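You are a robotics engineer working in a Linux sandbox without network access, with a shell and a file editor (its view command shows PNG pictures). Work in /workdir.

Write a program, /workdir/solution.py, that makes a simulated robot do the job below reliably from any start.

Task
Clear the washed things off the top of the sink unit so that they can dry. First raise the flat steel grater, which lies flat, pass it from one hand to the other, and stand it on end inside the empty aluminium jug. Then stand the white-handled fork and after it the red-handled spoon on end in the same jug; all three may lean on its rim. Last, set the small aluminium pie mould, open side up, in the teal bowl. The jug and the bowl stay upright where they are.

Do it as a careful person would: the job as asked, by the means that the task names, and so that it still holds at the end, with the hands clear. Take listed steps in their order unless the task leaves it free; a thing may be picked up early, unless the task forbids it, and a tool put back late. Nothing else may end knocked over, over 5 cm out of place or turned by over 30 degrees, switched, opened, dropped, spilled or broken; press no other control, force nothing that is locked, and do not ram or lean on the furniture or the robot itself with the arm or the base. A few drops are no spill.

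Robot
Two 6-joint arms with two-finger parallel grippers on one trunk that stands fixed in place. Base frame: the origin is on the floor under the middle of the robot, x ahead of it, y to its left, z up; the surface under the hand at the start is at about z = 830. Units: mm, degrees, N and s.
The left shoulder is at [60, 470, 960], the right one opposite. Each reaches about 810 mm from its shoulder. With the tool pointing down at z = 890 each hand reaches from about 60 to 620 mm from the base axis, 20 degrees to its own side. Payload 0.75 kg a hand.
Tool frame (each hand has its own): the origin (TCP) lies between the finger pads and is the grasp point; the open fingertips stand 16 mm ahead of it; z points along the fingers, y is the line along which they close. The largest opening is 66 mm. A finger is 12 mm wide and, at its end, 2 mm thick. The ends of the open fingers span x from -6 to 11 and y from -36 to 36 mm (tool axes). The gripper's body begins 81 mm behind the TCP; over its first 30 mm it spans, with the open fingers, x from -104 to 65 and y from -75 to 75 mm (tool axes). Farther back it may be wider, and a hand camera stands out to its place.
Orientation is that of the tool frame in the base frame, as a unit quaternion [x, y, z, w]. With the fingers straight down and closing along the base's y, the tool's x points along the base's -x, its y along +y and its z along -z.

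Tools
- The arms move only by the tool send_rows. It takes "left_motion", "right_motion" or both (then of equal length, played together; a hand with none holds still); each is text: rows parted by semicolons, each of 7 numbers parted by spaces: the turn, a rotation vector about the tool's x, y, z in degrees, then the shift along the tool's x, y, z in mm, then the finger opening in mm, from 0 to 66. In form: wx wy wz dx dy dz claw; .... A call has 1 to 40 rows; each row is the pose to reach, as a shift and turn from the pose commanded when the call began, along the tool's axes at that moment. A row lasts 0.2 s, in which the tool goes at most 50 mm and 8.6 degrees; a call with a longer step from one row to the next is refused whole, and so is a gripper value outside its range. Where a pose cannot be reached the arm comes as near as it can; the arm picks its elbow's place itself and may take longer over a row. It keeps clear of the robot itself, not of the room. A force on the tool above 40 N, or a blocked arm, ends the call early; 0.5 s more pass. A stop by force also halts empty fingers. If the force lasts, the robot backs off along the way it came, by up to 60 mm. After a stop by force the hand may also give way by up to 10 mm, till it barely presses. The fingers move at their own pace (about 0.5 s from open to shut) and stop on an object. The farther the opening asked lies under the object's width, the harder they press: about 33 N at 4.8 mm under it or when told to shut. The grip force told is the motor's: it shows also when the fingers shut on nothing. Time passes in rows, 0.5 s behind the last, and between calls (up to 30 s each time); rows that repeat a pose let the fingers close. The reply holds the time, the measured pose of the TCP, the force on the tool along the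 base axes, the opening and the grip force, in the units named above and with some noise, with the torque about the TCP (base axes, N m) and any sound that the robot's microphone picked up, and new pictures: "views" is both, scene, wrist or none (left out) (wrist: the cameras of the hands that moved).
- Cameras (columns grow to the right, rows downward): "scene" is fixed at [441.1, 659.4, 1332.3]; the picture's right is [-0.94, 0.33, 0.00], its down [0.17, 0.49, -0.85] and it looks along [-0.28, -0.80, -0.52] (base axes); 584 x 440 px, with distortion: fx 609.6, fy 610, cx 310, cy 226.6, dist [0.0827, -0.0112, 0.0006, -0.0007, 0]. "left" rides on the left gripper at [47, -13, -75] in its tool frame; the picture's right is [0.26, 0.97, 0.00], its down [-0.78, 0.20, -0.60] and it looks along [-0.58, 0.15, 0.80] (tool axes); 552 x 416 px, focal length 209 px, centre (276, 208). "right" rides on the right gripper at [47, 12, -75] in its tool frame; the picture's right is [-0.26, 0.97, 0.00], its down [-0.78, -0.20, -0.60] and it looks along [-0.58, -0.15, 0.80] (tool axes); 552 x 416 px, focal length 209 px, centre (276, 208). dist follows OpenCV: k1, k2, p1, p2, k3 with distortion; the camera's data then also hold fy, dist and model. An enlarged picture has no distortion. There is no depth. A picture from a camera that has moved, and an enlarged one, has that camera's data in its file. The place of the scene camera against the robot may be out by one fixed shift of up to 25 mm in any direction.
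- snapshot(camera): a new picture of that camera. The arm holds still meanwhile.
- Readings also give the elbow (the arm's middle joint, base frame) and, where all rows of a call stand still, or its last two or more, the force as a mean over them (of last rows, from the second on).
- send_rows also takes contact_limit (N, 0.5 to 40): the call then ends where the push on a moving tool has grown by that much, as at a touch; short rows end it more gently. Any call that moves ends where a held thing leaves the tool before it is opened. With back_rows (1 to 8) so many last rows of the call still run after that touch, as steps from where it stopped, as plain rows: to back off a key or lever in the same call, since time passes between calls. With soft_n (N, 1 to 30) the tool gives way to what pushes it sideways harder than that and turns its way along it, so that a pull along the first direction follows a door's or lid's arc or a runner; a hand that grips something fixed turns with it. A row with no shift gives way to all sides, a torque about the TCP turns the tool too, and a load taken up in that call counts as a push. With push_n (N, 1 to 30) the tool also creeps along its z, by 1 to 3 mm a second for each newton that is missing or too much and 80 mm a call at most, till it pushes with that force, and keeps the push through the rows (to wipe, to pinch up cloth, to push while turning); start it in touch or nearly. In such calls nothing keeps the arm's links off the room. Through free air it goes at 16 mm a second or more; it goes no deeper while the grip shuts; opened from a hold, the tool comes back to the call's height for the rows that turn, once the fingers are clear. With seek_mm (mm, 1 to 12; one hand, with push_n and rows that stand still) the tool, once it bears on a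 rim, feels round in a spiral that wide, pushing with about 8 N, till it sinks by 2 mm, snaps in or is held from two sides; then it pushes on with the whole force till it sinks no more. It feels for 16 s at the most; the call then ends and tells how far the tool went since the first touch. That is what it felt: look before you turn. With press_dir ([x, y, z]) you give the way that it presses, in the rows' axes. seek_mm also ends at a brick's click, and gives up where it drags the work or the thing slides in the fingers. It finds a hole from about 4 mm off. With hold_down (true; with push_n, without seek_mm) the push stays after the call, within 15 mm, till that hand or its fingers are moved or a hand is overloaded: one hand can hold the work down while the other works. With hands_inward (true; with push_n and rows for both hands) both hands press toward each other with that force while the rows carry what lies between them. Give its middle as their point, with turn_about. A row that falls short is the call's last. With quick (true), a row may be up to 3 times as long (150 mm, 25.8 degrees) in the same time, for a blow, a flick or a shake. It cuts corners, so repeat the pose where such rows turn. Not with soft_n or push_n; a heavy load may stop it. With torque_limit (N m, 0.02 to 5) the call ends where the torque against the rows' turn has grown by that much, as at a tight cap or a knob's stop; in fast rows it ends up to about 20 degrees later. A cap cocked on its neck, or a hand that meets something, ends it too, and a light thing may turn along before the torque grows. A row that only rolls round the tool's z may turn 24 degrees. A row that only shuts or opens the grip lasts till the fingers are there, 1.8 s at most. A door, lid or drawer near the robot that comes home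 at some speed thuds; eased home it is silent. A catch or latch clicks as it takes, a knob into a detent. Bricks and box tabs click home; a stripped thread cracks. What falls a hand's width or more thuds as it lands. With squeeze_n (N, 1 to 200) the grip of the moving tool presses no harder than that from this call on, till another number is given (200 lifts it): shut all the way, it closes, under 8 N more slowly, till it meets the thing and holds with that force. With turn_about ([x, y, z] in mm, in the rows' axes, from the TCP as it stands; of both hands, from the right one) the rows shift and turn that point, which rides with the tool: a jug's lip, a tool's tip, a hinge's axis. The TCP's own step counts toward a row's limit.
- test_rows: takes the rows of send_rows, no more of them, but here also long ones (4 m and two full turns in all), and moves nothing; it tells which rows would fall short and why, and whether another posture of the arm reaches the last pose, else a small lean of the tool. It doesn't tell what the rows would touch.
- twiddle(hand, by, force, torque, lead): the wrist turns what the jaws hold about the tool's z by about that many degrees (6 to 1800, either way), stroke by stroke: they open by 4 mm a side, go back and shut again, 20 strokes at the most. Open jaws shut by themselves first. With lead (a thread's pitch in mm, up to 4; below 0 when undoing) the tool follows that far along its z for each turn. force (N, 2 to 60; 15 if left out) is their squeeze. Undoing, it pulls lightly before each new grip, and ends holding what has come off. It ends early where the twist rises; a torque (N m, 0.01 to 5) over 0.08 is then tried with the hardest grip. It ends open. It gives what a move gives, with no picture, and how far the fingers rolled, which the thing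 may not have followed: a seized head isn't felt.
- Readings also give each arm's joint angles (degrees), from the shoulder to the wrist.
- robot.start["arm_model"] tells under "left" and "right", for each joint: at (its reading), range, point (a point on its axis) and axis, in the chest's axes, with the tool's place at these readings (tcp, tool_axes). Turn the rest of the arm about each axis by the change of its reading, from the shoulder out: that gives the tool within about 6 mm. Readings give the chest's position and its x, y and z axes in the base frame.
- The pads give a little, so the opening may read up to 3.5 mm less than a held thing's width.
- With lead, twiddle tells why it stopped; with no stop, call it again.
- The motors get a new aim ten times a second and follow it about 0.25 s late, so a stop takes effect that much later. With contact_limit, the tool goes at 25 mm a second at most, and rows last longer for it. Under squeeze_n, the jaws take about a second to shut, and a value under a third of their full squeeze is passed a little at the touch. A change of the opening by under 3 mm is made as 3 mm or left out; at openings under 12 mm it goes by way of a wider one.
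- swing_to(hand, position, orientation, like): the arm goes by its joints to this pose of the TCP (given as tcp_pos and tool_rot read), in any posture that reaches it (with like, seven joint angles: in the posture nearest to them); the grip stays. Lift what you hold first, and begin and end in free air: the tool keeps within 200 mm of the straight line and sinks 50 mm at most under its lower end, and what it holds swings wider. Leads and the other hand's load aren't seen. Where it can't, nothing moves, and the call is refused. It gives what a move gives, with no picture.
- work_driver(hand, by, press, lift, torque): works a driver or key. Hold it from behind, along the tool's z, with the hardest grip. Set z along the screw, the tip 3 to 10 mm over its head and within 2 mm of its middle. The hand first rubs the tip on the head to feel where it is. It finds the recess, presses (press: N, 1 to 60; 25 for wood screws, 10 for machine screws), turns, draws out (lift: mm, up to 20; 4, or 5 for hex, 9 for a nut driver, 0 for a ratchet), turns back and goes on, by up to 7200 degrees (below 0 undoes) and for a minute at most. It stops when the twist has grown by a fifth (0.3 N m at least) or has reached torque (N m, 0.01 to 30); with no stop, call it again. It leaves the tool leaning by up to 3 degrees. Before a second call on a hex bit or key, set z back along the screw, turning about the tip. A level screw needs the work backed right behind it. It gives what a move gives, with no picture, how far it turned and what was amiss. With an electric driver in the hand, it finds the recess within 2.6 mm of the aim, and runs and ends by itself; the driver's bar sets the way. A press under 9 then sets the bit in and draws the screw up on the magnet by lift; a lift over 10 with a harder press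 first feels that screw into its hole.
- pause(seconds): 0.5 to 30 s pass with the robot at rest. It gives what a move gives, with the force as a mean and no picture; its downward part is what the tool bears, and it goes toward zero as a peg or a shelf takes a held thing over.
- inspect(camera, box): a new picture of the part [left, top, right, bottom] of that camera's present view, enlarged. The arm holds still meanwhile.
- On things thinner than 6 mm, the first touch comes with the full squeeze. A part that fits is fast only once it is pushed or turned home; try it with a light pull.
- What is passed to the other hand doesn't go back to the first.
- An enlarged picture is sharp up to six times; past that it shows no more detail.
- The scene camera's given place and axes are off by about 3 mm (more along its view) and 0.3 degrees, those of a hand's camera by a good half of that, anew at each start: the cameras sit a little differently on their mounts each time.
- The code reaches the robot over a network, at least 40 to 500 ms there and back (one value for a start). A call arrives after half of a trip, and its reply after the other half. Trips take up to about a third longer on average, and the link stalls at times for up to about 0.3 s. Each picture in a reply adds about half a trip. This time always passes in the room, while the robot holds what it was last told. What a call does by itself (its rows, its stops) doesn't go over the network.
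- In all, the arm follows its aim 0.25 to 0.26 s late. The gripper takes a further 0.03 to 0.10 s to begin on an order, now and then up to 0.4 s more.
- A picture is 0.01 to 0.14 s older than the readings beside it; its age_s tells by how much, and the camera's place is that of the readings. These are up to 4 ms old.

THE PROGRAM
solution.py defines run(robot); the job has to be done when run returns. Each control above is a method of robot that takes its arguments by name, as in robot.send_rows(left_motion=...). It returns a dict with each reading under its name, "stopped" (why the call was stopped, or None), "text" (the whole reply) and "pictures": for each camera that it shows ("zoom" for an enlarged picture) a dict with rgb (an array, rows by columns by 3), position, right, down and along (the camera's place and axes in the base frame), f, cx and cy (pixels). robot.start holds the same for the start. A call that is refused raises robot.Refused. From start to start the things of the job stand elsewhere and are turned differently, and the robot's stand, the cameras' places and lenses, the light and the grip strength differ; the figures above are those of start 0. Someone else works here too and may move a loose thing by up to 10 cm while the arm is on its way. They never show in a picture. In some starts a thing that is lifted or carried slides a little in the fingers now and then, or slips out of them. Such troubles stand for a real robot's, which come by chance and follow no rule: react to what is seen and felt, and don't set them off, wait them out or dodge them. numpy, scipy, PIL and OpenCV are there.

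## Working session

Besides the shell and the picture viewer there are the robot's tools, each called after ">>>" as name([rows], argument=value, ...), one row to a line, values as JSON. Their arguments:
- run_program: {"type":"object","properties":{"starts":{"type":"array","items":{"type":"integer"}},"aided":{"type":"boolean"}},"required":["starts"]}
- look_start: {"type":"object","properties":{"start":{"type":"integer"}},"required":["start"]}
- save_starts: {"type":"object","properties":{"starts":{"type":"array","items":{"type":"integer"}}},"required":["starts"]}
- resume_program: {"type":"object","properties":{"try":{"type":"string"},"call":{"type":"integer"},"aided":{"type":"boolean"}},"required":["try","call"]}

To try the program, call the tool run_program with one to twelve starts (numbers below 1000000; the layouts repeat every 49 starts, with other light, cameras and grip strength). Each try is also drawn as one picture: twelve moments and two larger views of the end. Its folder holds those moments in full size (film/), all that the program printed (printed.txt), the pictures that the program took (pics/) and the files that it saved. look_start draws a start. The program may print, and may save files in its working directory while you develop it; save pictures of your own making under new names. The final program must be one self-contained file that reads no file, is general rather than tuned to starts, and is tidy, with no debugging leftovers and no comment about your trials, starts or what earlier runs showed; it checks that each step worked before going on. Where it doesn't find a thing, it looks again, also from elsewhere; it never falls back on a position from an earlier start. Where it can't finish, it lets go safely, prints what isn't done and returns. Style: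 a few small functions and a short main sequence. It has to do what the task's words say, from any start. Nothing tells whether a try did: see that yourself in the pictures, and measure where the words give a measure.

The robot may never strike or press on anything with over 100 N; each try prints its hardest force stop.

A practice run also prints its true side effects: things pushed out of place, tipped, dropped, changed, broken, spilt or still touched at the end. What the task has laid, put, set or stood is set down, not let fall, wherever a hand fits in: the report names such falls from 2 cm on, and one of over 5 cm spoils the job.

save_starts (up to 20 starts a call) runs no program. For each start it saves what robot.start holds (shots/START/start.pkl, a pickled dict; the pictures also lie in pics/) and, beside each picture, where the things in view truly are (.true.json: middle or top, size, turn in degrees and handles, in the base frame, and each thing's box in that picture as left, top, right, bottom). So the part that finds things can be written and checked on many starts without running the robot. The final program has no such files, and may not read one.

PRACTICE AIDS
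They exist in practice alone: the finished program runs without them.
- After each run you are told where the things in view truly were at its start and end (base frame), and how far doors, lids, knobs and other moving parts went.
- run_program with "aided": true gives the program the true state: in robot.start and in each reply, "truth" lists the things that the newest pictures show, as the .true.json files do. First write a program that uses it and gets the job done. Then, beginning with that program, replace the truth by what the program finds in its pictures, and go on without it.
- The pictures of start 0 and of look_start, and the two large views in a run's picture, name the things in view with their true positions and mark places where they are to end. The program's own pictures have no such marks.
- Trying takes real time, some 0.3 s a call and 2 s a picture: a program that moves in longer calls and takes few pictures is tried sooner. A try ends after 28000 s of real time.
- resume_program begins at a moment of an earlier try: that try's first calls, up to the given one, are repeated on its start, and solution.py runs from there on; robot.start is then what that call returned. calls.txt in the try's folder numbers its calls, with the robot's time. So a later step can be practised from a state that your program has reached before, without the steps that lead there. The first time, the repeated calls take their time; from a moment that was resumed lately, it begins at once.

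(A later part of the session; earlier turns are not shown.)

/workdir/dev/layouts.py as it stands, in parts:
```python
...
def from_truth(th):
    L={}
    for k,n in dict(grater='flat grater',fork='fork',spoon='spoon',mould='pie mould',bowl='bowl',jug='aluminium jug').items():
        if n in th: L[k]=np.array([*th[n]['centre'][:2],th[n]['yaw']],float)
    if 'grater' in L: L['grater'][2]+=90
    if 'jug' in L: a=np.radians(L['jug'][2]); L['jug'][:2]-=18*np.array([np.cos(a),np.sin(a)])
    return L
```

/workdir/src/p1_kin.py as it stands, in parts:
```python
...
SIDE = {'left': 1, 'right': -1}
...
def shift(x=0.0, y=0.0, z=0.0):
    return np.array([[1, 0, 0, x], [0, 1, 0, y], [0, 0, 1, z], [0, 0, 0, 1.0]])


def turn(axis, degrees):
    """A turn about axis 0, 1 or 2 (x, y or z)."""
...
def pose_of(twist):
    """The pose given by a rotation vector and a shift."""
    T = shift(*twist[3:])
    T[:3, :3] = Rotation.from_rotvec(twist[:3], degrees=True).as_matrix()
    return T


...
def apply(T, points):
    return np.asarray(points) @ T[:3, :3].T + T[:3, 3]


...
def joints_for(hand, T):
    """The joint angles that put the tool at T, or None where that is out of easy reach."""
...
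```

View /workdir/v/s0.png

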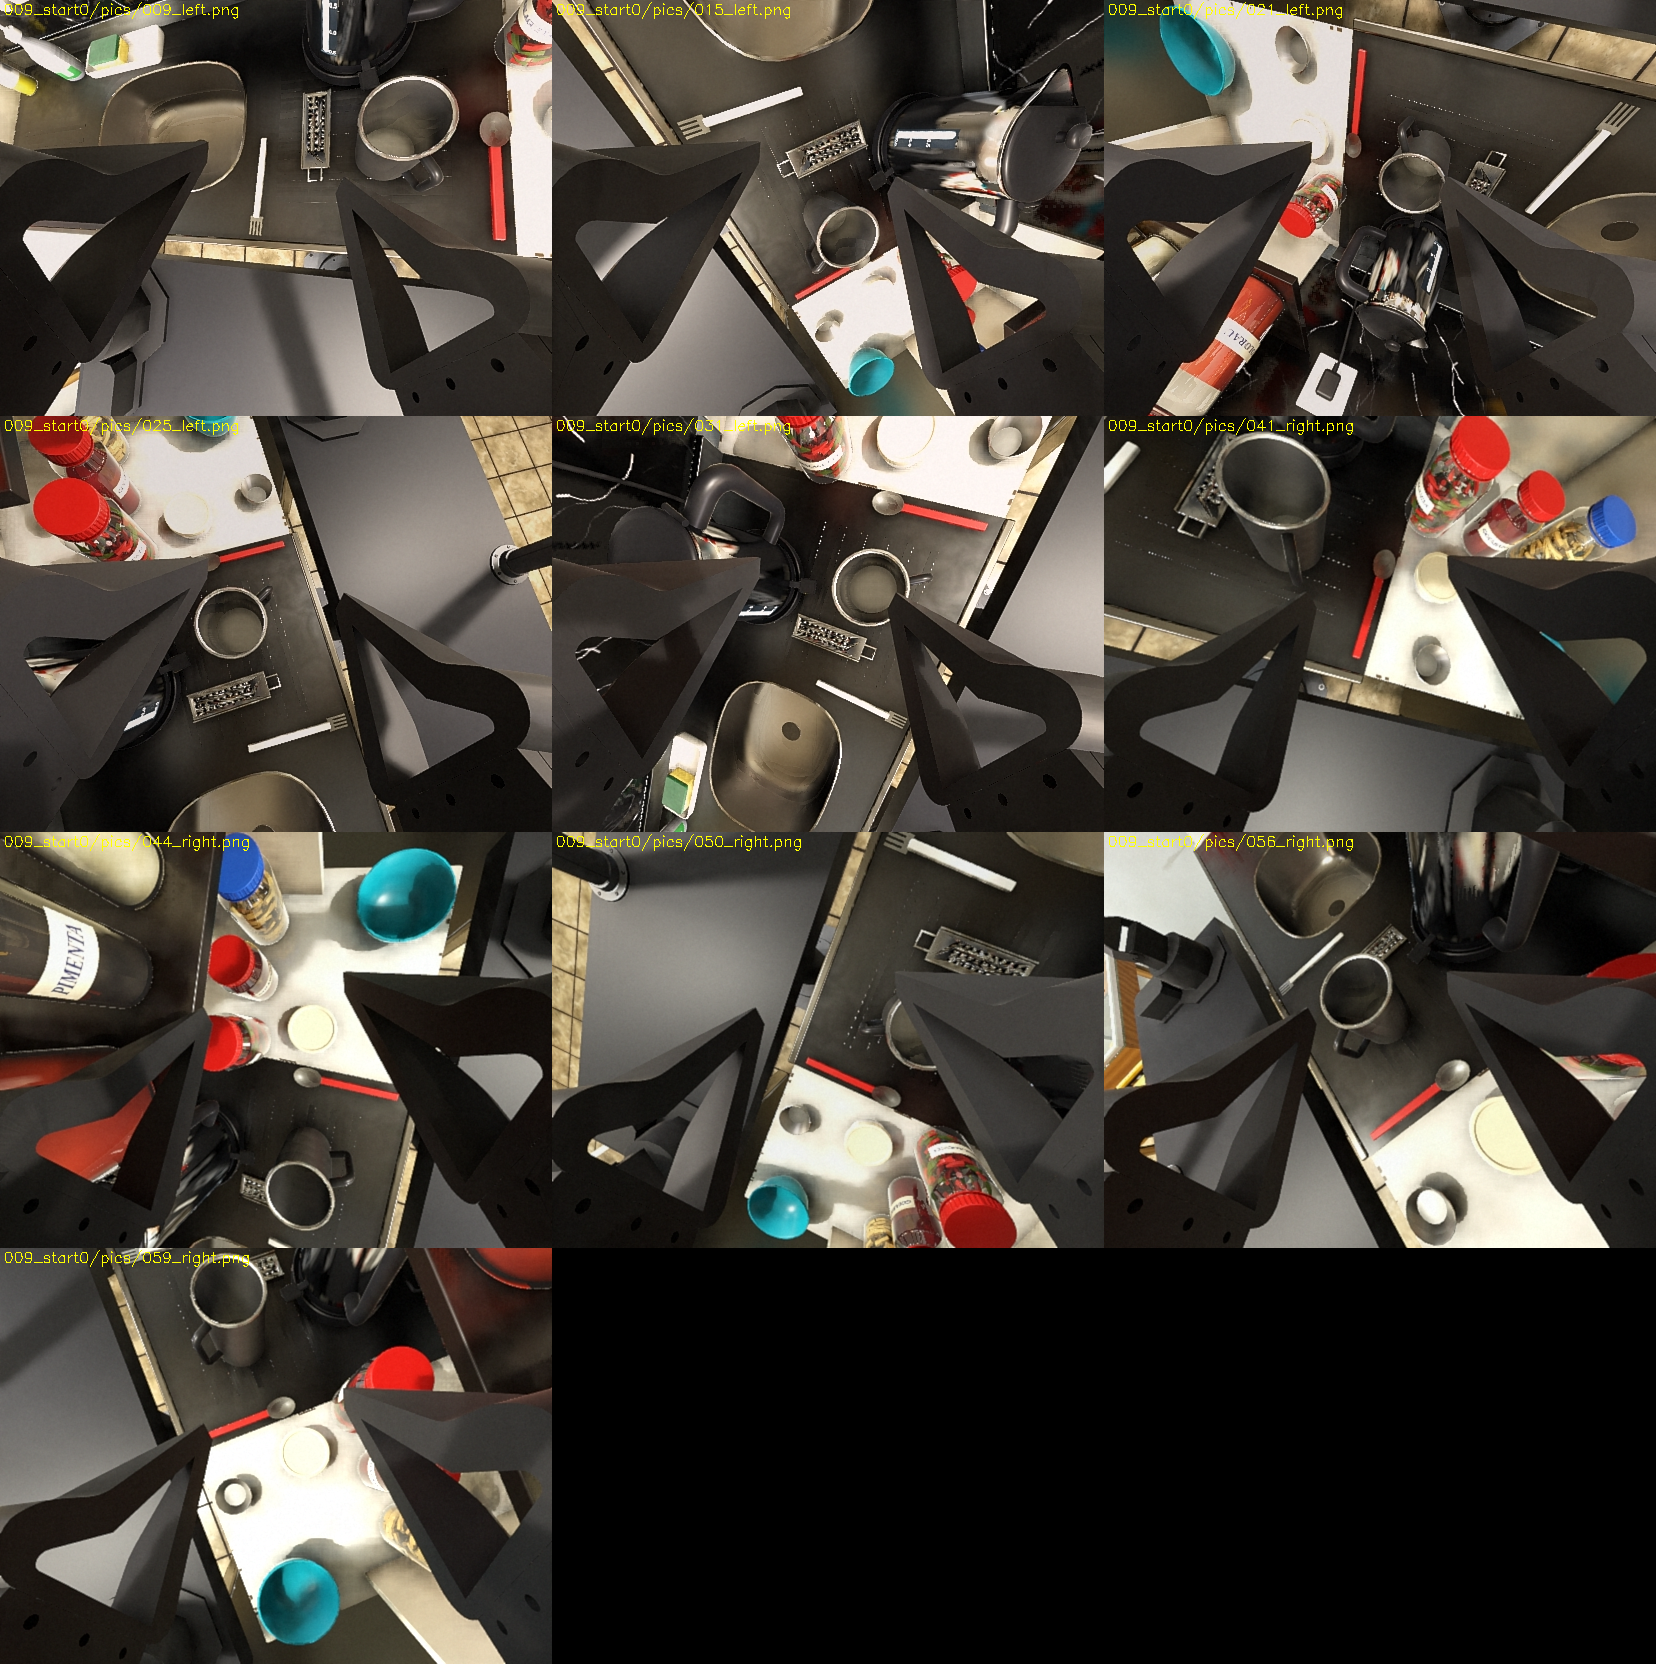

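```bash
cd /workdir; cat > dev/util.py <<'E'
import pickle,numpy as np,sys,json,glob
sys.path.insert(0,'/workdir/src')
def load(path):
    out=[]
    with open(path if path.endswith('.pkl') else path+'/log.pkl','rb') as f:
        while True:
            try: out.append(pickle.load(f))
            except EOFError: return out
E
cat > dev/fric2.py <<'E'
import sys; sys.path.insert(0,'/workdir/dev')
from util import *
from p1_kin import *
np.set_printoptions(linewidth=200,suppress=True,precision=2)
def series(run):
    L=load(run); st=L[0][2]; out={h:[] for h in SIDE}
    C={}
    for h in SIDE:
        T=np.eye(4); T[:3,:3]=Rotation.from_quat(st[h+'_tool_rot']).as_matrix(); T[:3,3]=st[h+'_tcp_pos']; C[h]=T
    for n,(m,a,r) in enumerate(L):
        if m!='send_rows': continue
        for h in SIDE:
            if h+'_motion' in a:
                rows=np.array([x.split() for x in a[h+'_motion'].split(';')],float)
                qc=[joints_for(h,C[h]@pose_of(v[:6])) for v in rows]
                C[h]=C[h]@pose_of(rows[-1,:6])
                out[h].append((n,len(rows),qc,np.delete(r[h+'_joint angles'],2),r[h+'_ft_force']))
    return out
if __name__=='__main__':
    S=series(sys.argv[1])
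    for h in SIDE:
        last=None
        for n,k,qc,q,f in S[h]:
            print(h,n,k,'q',q.round(1),'dcmd',None if last is None else (qc[-1]-last).round(2),'cmd-q',(qc[-1]-q).round(2),np.round(f))
            last=qc[-1]
E
python3 dev/fric2.py runs/009_start0 | cut -c1-190
```

```text
left 1 3 q [ 62.7  32.7  39.7   0.  107.5  63.1] dcmd None cmd-q [-0.    0.85 -0.43 -0.01  0.13 -0.11] [-12.  25. -14.]
left 2 19 q [ 19.  -24.7 104.9   1.   99.9  18.8] dcmd [-42.92 -58.86  65.95   0.02  -8.13 -43.59] cmd-q [ 0.77 -0.61  0.32 -0.99 -0.41  0.6 ] [10. -5.  9.]
left 5 40 q [  78.5   18.1   67.   -42.8   99.8 -116.4] dcmd [  58.65   44.52  -39.16  -42.78    0.13 -136.08] cmd-q [-0.08  1.1  -0.94  0.03 -0.18 -0.27] [-4. 19. -8.]
left 6 6 q [  81.    20.3   63.5  -44.   100.2 -123.3] dcmd [ 2.49  1.91 -3.05 -1.21  0.61 -6.62] cmd-q [-0.09  0.81 -0.49  0.02  0.03  0.01] [-2. 20. -8.]
left 8 19 q [ 62.7  19.7  57.8 -24.5  98.6 -65.3] dcmd [-18.27  -2.8   -5.21  19.47  -1.74  58.71] cmd-q [-0.06 -1.39  0.   -0.01 -0.11  0.72] [-1.  1. -9.]
left 9 3 q [ 62.9  19.1  58.  -25.   99.2 -64.9] dcmd [ 0.57 -0.69  0.84 -0.9   0.82  0.3 ] cmd-q [ 0.31 -1.48  0.64 -0.41  0.11  0.62] [ 12. -21.  10.]
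left 10 3 q [ 63.3  18.7  58.6 -25.3  98.7 -64.8] dcmd [ 0.1  -0.1   0.   -0.01 -0.6  -0.5 ] cmd-q [ 0.02 -1.18  0.05 -0.12  0.    0.02] [ 11. -21.  11.]
left 11 3 q [ 62.8  18.6  58.  -24.5  99.2 -64.8] dcmd [-0.57  1.7  -1.26  0.72  0.7  -0.2 ] cmd-q [-0.05  0.62 -0.62 -0.21  0.21 -0.18] [ -8.  15. -11.]
left 13 31 q [66.2 31.4 29.7  4.6 96.5 65. ] dcmd [  3.49  12.55 -27.29  29.47  -3.44 130.12] cmd-q [ 0.03  0.38  0.39  0.17 -0.54  0.14] [-10.  25. -18.]
left 14 3 q [66.  31.2 32.3  4.8 95.2 65.1] dcmd [-0.46 -1.77  1.89  0.41 -0.47  0.  ] cmd-q [-0.23 -1.19 -0.32  0.37  0.29  0.05] [  5. -13.   3.]
left 15 3 q [65.9 30.9 29.   5.1 97.4 64.8] dcmd [-0.   -0.15 -2.06  0.21  1.24 -0.49] cmd-q [-0.13 -1.04  0.93  0.28 -0.66 -0.14] [-4.  6. -9.]
left 16 3 q [66.  31.2 32.3  4.9 95.1 65.1] dcmd [ 0.36  1.64  2.39 -0.49 -1.67  0.62] cmd-q [ 0.13  0.3   0.02 -0.01 -0.03  0.17] [  6. -11.  10.]
left 18 19 q [ 45.8  26.6  47.7  40.5  84.4 111.9] dcmd [-20.37  -6.57  15.82  35.7  -11.1   46.9 ] cmd-q [-0.05 -1.67  0.44  0.09 -0.43  0.27] [ 19. -19.  11.]
left 19 3 q [ 45.9  25.8  48.5  40.2  83.5 112.1] dcmd [ 0.47 -0.6   0.3  -0.91 -0.41  0.11] cmd-q [ 0.32 -1.47 -0.06 -0.52  0.06  0.18] [ 11. -10.   3.]
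left 21 11 q [ 58.3  29.1  35.9  -4.3  81.2 148.8] dcmd [ 12.25   5.55 -12.92 -44.4   -2.67  36.75] cmd-q [ 0.18  0.77 -0.39 -0.42 -0.31  0.22] [-14.  24. -16.]
left 22 3 q [ 58.1  30.2  36.3  -3.8  80.8 149.1] dcmd [-0.57  0.91  0.73  0.71 -0.18  0.2 ] cmd-q [-0.19  0.59 -0.06 -0.21 -0.1   0.12] [-13.  20. -14.]
left 23 3 q [ 57.8  30.1  34.9  -4.1  81.8 148.5] dcmd [-0.08 -1.6  -0.96 -0.61  0.6  -0.5 ] cmd-q [ 0.03 -0.91  0.38 -0.52 -0.49  0.22] [ -8.  12. -14.]
left 24 3 q [ 58.1  30.3  37.   -4.   80.2 149.4] dcmd [ 0.46 -0.04  1.64  0.5  -1.14  0.9 ] cmd-q [ 0.18 -1.15 -0.08 -0.11 -0.04  0.21] [ 15. -24.  15.]
left 26 25 q [ 18.2 -25.9 105.2   1.3  99.8  18.5] dcmd [ -38.85  -55.42   68.31    4.53   19.99 -130.12] cmd-q [ 1.24 -0.36  0.03 -0.88  0.35  1.  ] [10. -4.  6.]
right 3 5 q [40.3 -8.3 97.9 -0.1 90.7 40.2] dcmd None cmd-q [ 0.27 -1.01  0.24  0.04 -0.14  0.53] [12.  9.  7.]
right 4 7 q [ 19.6 -25.2 105.    0.6 100.1  19.7] dcmd [-20.64 -16.79   7.2    0.22   9.72 -20.65] cmd-q [ 0.33 -0.9   0.34 -0.43  0.18  0.38] [10.  6.  7.]
right 27 40 q [ 72.5  -5.8 105.9 -43.7  78.  -98.3] dcmd [  52.54   21.07    0.84  -43.86  -22.63 -118.78] cmd-q [-0.02  0.77  0.27  0.01 -0.36 -0.4 ] [-0.  0.  4.]
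right 28 13 q [  83.    -1.8  105.7  -52.2   73.  -123.1] dcmd [ 10.51   3.75  -0.55  -8.29  -5.02 -24.68] cmd-q [-0.01  0.52 -0.07  0.21 -0.38 -0.28] [ 0. -2.  3.]
right 29 3 q [  83.1   -1.8  106.4  -51.9   72.9 -122.8] dcmd [-0.01 -1.6   0.96  0.6   0.    0.49] cmd-q [-0.12 -1.08  0.19  0.51 -0.28 -0.09] [ 2. 14.  3.]
right 30 3 q [  83.    -1.8  106.1  -52.4   73.2 -123.3] dcmd [-0.37 -0.19 -1.07 -0.5   0.5  -0.6 ] cmd-q [-0.38 -1.27 -0.58  0.52 -0.08 -0.19] [ 0.  2. -6.]
right 31 3 q [  83.    -2.   105.8  -51.6   72.9 -122.9] dcmd [-0.   -0.2  -0.09  0.8  -0.61  0.7 ] cmd-q [-0.39 -1.28 -0.37  0.51 -0.39  0.11] [ 0.  7. -4.]
right 33 25 q [ 49.6  12.   66.7 -39.1 108.  -71.6] dcmd [-33.28  15.59 -38.69  11.93  35.46  51.8 ] cmd-q [-0.27  0.32  0.03 -0.06 -0.03  0.6 ] [-11. -13. -10.]
right 35 40 q [ 52.9  22.2  54.8  22.5  95.  110.2] dcmd [  3.61   9.9  -11.56  62.3  -13.48 181.27] cmd-q [ 0.03  0.02  0.37  0.64 -0.51  0.08] [-5. -8. -3.]
right 36 3 q [ 52.9  22.2  55.1  24.3  95.  112.1] dcmd [ 0.09 -1.6   0.85  1.5   0.01  1.79] cmd-q [ 0.13 -1.58  0.92  0.35 -0.5  -0.03] [ 7. 10.  5.]
right 37 3 q [ 53.   22.2  55.1  23.8  94.5 111.6] dcmd [ 0.1  -0.21 -0.75 -0.7  -0.   -0.49] cmd-q [ 0.12 -1.79  0.17  0.15 -0.   -0.02] [15. 19. 10.]
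right 38 3 q [ 53.   22.   55.1  24.1  95.  112.1] dcmd [-0.   -0.19 -0.11  0.6   0.91  0.81] cmd-q [ 0.12 -1.78  0.06  0.45  0.4   0.28] [13. 15.  6.]
right 40 18 q [ 32.7  -6.5 109.1  45.2  39.7 127.2] dcmd [-20.54 -27.97  54.36  20.87 -55.95  14.92] cmd-q [-0.12 -1.25  0.41  0.21 -0.24  0.11] [14.  8.  3.]
right 41 3 q [ 32.7  -6.5 109.2  45.5  39.2 125.8] dcmd [ 0.56  1.9  -0.76 -0.6  -0.71 -0.6 ] cmd-q [ 0.45  0.65 -0.45 -0.69 -0.45  0.9 ] [-6. -5.  0.]
right 42 3 q [ 33.3  -5.9 109.1  44.7  38.6 127.6] dcmd [ 0.3   0.5  -0.2  -0.5  -0.19  1.6 ] cmd-q [ 0.14  0.55 -0.55 -0.39 -0.04  0.7 ] [-8. -9. -3.]
right 43 3 q [ 32.8  -5.9 109.   45.3  39.5 126.9] dcmd [-0.56 -1.49 -0.1   0.71  0.79 -1.  ] cmd-q [ 0.08 -0.94 -0.55 -0.28 -0.15  0.4 ] [-2.  1. -5.]
right 45 9 q [ 26.  -18.9 106.7  25.   61.5 115.2] dcmd [ -6.68 -13.16  -1.92 -20.63  21.58 -11.87] cmd-q [ 0.2  -1.1  -0.17 -0.61 -0.57  0.23] [ 3.  2. -7.]
right 47 26 q [ 19.8 -25.5 105.4   0.   99.5  20.4] dcmd [ -5.93  -6.23  -1.57 -24.69  38.71 -94.91] cmd-q [ 0.47 -0.72 -0.44 -0.31  0.14  0.12] [ 2. -0. -7.]
```

```bash
cd /workdir; cat > /tmp/a.py <<'E'
import sys; sys.path.insert(0,'/workdir/dev')
from fric2 import *
import matplotlib; matplotlib.use('Agg'); import matplotlib.pyplot as plt
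D=[]
for s in range(11):
    S=series(f'runs/009_start{s}')
    for h in SIDE:
        for a,b in zip(S[h],S[h][1:]):
            if b[1]==3 and a[2][-1] is not None and b[2][-1] is not None: D.append(np.r_[b[2][-1]-a[2][-1],b[3]-a[3],b[3],a[1]])
D=np.array(D); f,ax=plt.subplots(2,3,figsize=(15,9))
for j in range(6):
    A=ax.flat[j]; p=A.scatter(D[:,j],D[:,6+j],c=D[:,14],cmap='jet',s=10); A.plot([-3,3],[-3,3],'k'); A.grid(); A.set_title(str(j))
plt.colorbar(p); plt.tight_layout(); plt.savefig('v/f.png',dpi=75)
E
python3 /tmp/a.py
```

```text
Traceback (most recent call last):
  File "/tmp/a.py", line 3, in <module>
    import matplotlib; matplotlib.use('Agg'); import matplotlib.pyplot as plt
    ^^^^^^^^^^^^^^^^^
ModuleNotFoundError: No module named 'matplotlib'
```

```bash
cd /workdir; cat >> dev/util.py <<'E'
def scatter(panels,path,n=3,S=380,lim=3.5):
    import cv2
    ims=[]
    for x,y,c in panels:
        im=np.full((S,S,3),255,np.uint8); P=lambda a,b:(int(S/2+a/lim*S/2),int(S/2-b/lim*S/2))
        for k in range(-int(lim),int(lim)+1): cv2.line(im,P(k,-lim),P(k,lim),(220,)*3); cv2.line(im,P(-lim,k),P(lim,k),(220,)*3)
        cv2.line(im,P(-lim,-lim),P(lim,lim),(0,0,0)); col=cv2.applyColorMap(np.uint8(255*(c-c.min())/np.ptp(c))[:,None],cv2.COLORMAP_JET)[:,0]
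        for a,b,k in zip(x,y,col): cv2.circle(im,P(a,b),2,k.tolist(),-1)
        cv2.rectangle(im,(0,0),(S-1,S-1),(0,0,0)); ims.append(im)
    while len(ims)%n: ims.append(ims[0]*0)
    cv2.imwrite(path,np.vstack([np.hstack(ims[i:i+n]) for i in range(0,len(ims),n)]))
E
sed -i '/matplotlib/d; /^D=np.array/,$d' /tmp/a.py; cat >> /tmp/a.py <<'E'
D=np.array(D); scatter([(D[:,j],D[:,6+j],D[:,14]) for j in range(6)],'v/f.png')
E
python3 /tmp/a.py
```

```text
(no output)
```

View /workdir/v/f.png

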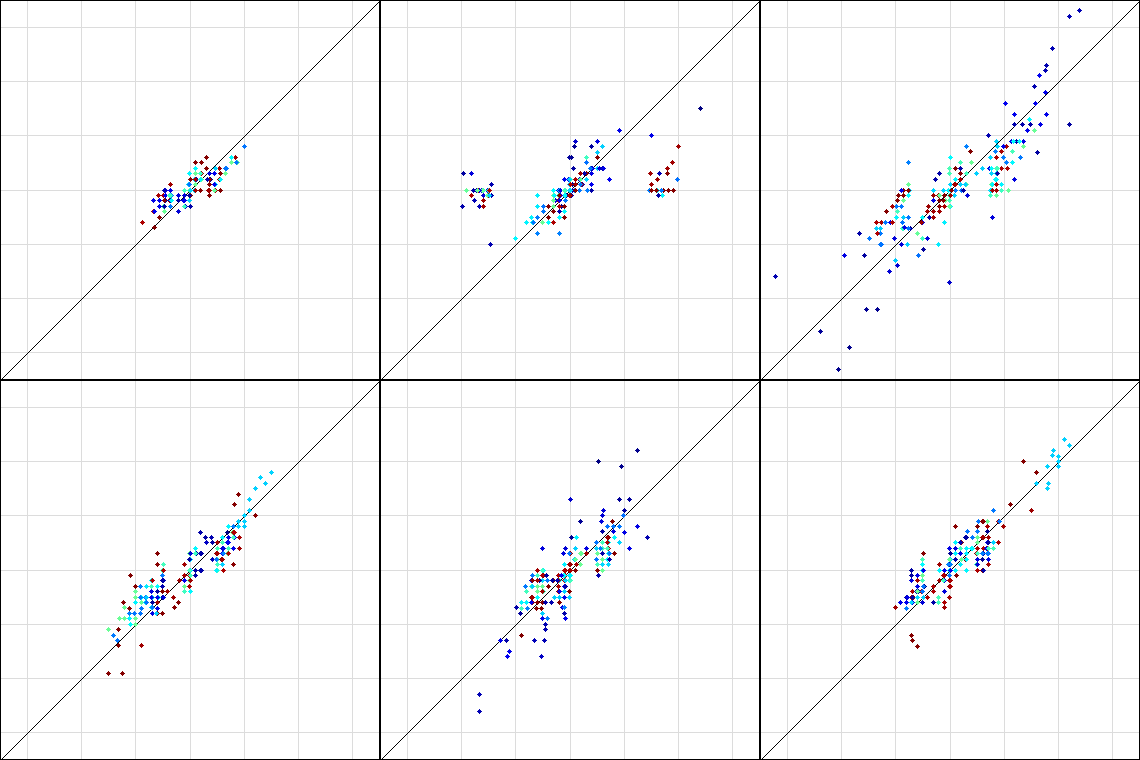

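```bash
cd /workdir; grep -n "def fmask" -A14 dev/sfm.py; cat >> dev/util.py <<'E'
def survey_views(run):
    """[(hand, readings, picture)], truth layout"""
    from layouts import from_truth
    L=load(run); q={}; V=[]; th={}
    for m,a,r in L:
        for h in ('left','right'):
            if h+'_joint angles' in r: q[h]=np.delete(r[h+'_joint angles'],2)
        for t in r.get('truth') or []: th.setdefault(t['name'],t)
        if m=='snapshot': V.append((a['camera'],q[a['camera']],r['pictures'][a['camera']]))
    return V,from_truth(th)
E
cat > /tmp/b.py <<'E'
import sys; sys.path.insert(0,'/workdir/dev')
from util import *
from p1_kin import *
name=sys.argv[1]; z=float(sys.argv[2]); W,H=int(sys.argv[3]),int(sys.argv[4]); k=float(sys.argv[5]); rows=[]
for s in range(0,11):
    V,L=survey_views(f'runs/009_start{s}'); row=[]
    if s==0: print(V[0][2].keys(),load(f'runs/009_start{s}')[7][2].keys())
    for h,q,p in V:
        T=shift(*L[name][:2],z)@turn(2,L[name][2]); g=np.stack(np.meshgrid(np.arange(-W,W,k),np.arange(H,-H,-k),[0]),-1)[:,:,0]
        c=(apply(T,g)-p['position'])@np.array([p['right'],p['down'],p['along']]).T
        uv=(c[...,:2]/c[...,2:]*p['f']+[p['cx'],p['cy']]).astype('f4'); row.append(cv2.remap(p['rgb'],uv,None,cv2.INTER_CUBIC))
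    rows.append(np.hstack(row))
cv2.imwrite('v/w.png',np.vstack(rows)[...,::-1])
E
python3 /tmp/b.py mould 853 60 60 0.8
```

```text
7:def fmask(h):
8-    m=np.full((416,552),255,np.uint8)
9-    for P in ([(0,135),(215,132),(215,175),(100,365),(70,416),(0,416)],[(330,170),(352,165),(470,215),(552,230),(552,416),(375,416)]):
10-        P=np.array(P); 
11-        if h=='right': P=np.c_[552-P[:,0],P[:,1]]
12-        cv2.fillPoly(m,[P.astype(np.int32)],0)
13-    return cv2.erode(m,np.ones((9,9),np.uint8))
14-def load(run):
15-    V=[]
16-    for e in pickle.load(open(run+'/log.pkl','rb')):
17-        r=e[1]
18-        for h,p in r.get('pictures',{}).items():
19-            if h in SIDE and h+'_tcp_pos' in r and e[0]!='start':
20-                q=np.array(r[h+'_joint angles'])[[0,1,3,4,5,6]]
21-                T=pose(Rot.from_quat(r[h+'_tool_rot']).as_matrix(),r[h+'_tcp_pos'])
dict_keys(['position', 'right', 'down', 'along', 'f', 'cx', 'cy', 'age_s', 'rgb']) dict_keys(['stopped', 'text', 'taken', 'truth', 'pictures'])
```

View /workdir/v/w.png

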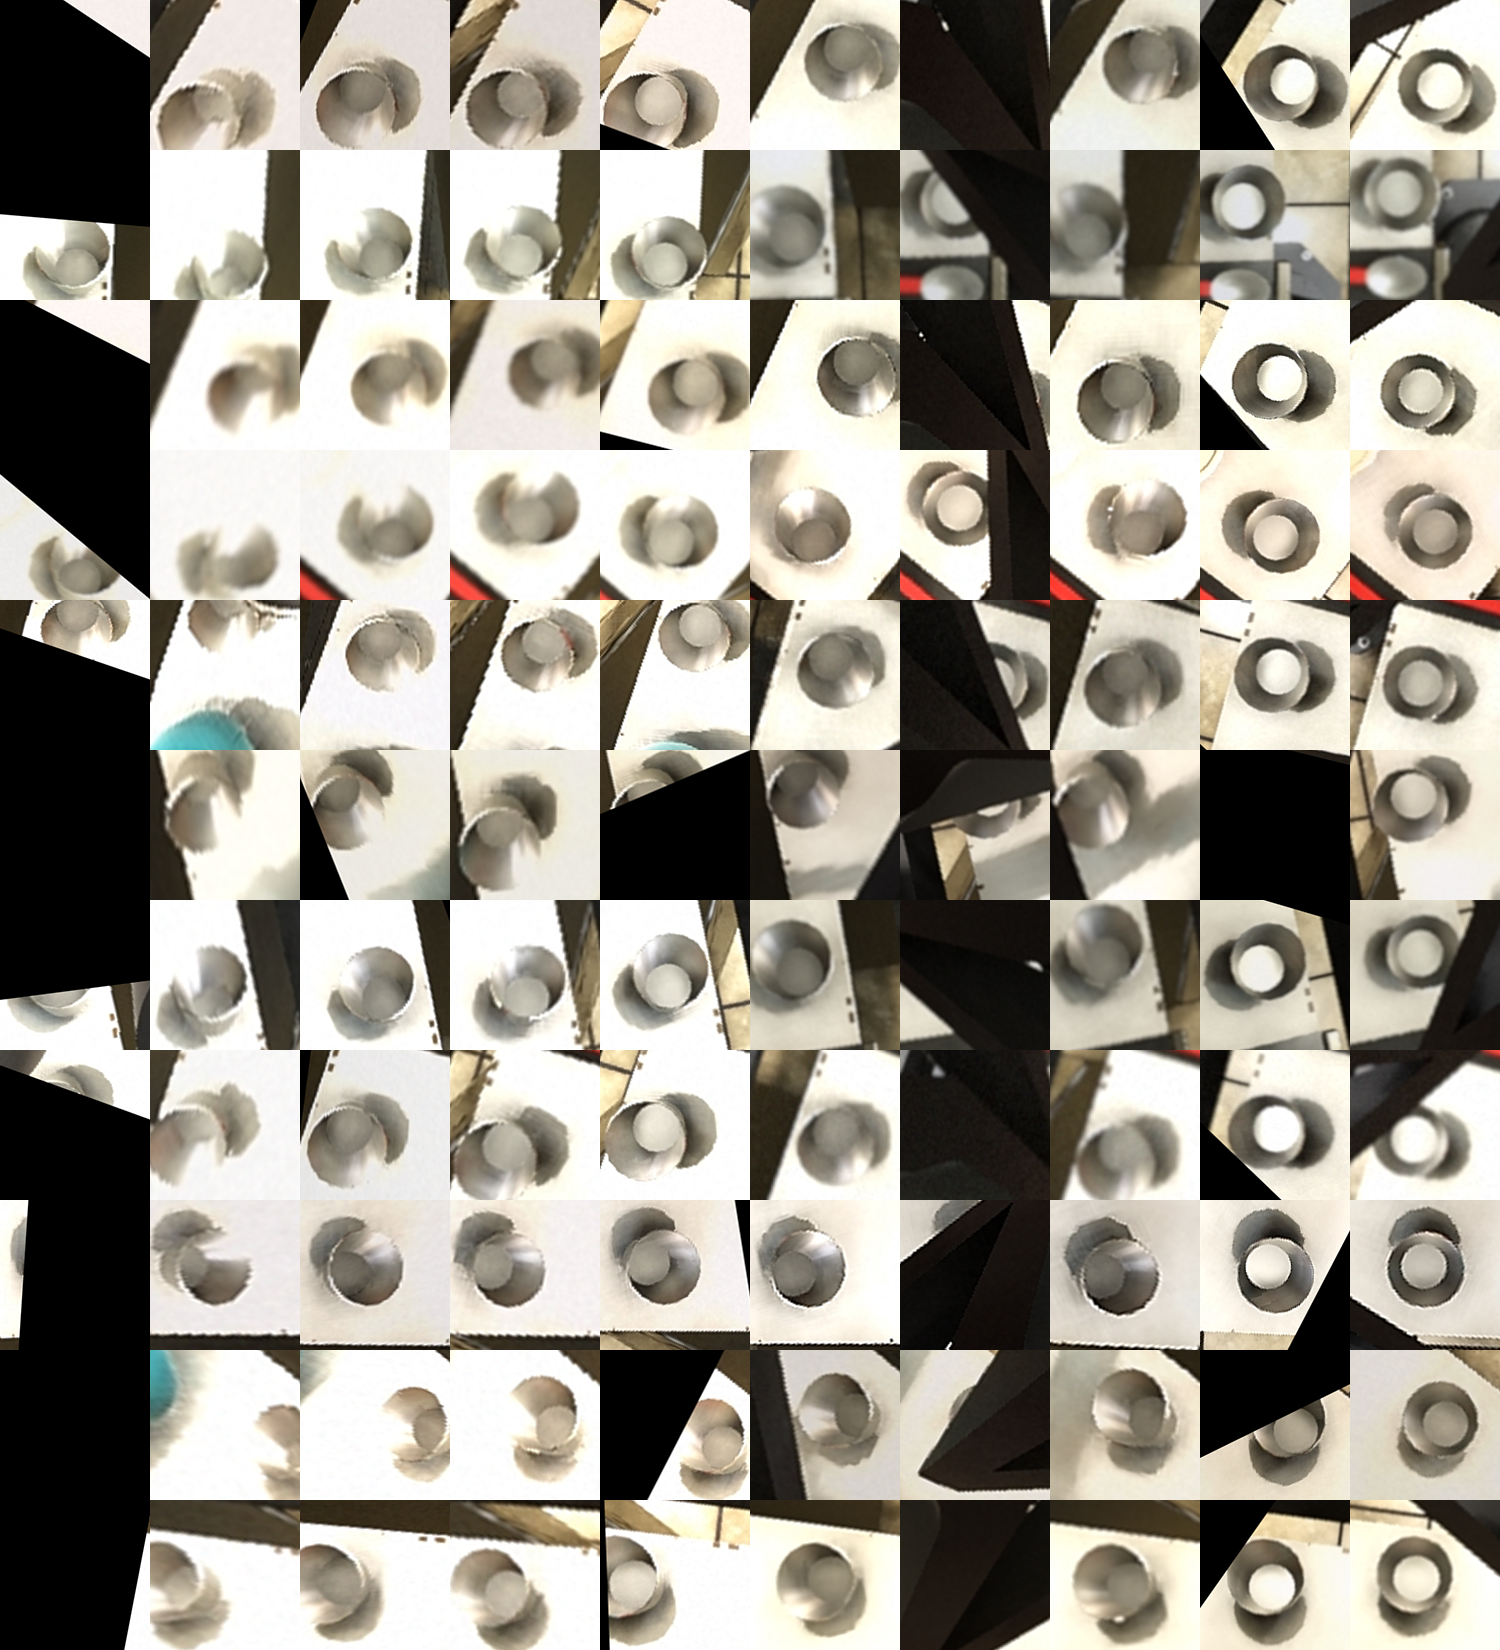

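```bash
cd /workdir; python3 /tmp/b.py grater 836 115 55 1.3 >/dev/null; cp v/w.png v/w1.png; python3 /tmp/b.py jug 945 100 80 1.25 >/dev/null; cp v/w.png v/w2.png; python3 - <<'E'
import json
for t in json.load(open('shots/0/pics/000_scene.true.json'))['things']+json.load(open('shots/0/pics/000_right.true.json'))['things']:
    if t['name'] in('pie mould','bowl','flat grater','fork','spoon','aluminium jug'): print(t)
E
```

```text
{'name': 'flat grater', 'centre': [418.0, 80.0, 835.0], 'size': [48.0, 10.0, 164.0], 'yaw': -90.0, 'tilt': 90, 'foot_top_z': [830.0, 840.0], 'box': [91, 316, 233, 376]}
{'name': 'fork', 'centre': [331.0, 183.0, 833.0], 'size': [185.0, 24.0, 7.0], 'yaw': 177.0, 'tilt': 0, 'foot_top_z': [830.0, 837.0], 'box': [172, 361, 338, 408]}
{'name': 'spoon', 'centre': [336.0, -170.0, 834.0], 'size': [172.0, 36.0, 7.0], 'yaw': 0.0, 'tilt': 0, 'foot_top_z': [830.0, 837.0], 'box': [134, 217, 249, 241]}
{'name': 'pie mould', 'centre': [272.0, -284.0, 842.0], 'size': [62.0, 54.0, 23.0], 'yaw': 31.0, 'tilt': 0, 'foot_top_z': [830.0, 853.0], 'box': [201, 174, 236, 198]}
{'name': 'bowl', 'centre': [313.0, -468.0, 855.0], 'size': [124.0, 118.0, 51.0], 'yaw': 165.0, 'tilt': 0, 'foot_top_z': [830.0, 881.0], 'box': [143, 118, 210, 163]}
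{'name': 'aluminium jug', 'centre': [365.0, -39.0, 888.0], 'size': [130.0, 94.0, 115.0], 'yaw': -151.0, 'tilt': 0, 'foot_top_z': [830.0, 945.0], 'box': [132, 196, 225, 309]}
{'name': 'flat grater', 'centre': [418.0, 80.0, 835.0], 'size': [48.0, 10.0, 164.0], 'yaw': -90.0, 'tilt': 90, 'foot_top_z': [830.0, 840.0], 'box': [537, 37, 552, 56]}
{'name': 'fork', 'centre': [331.0, 183.0, 833.0], 'size': [185.0, 24.0, 7.0], 'yaw': 177.0, 'tilt': 0, 'foot_top_z': [830.0, 837.0]}
{'name': 'spoon', 'centre': [336.0, -170.0, 834.0], 'size': [172.0, 36.0, 7.0], 'yaw': 0.0, 'tilt': 0, 'foot_top_z': [830.0, 837.0], 'box': [337, 16, 364, 150]}
{'name': 'pie mould', 'centre': [272.0, -284.0, 842.0], 'size': [62.0, 54.0, 23.0], 'yaw': 31.0, 'tilt': 0, 'foot_top_z': [830.0, 853.0], 'box': [234, 37, 282, 95]}
{'name': 'bowl', 'centre': [313.0, -468.0, 855.0], 'size': [124.0, 118.0, 51.0], 'yaw': 165.0, 'tilt': 0, 'foot_top_z': [830.0, 881.0], 'box': [92, 91, 188, 183]}
{'name': 'aluminium jug', 'centre': [365.0, -39.0, 888.0], 'size': [130.0, 94.0, 115.0], 'yaw': -151.0, 'tilt': 0, 'foot_top_z': [830.0, 945.0], 'box': [416, 39, 552, 147]}
```

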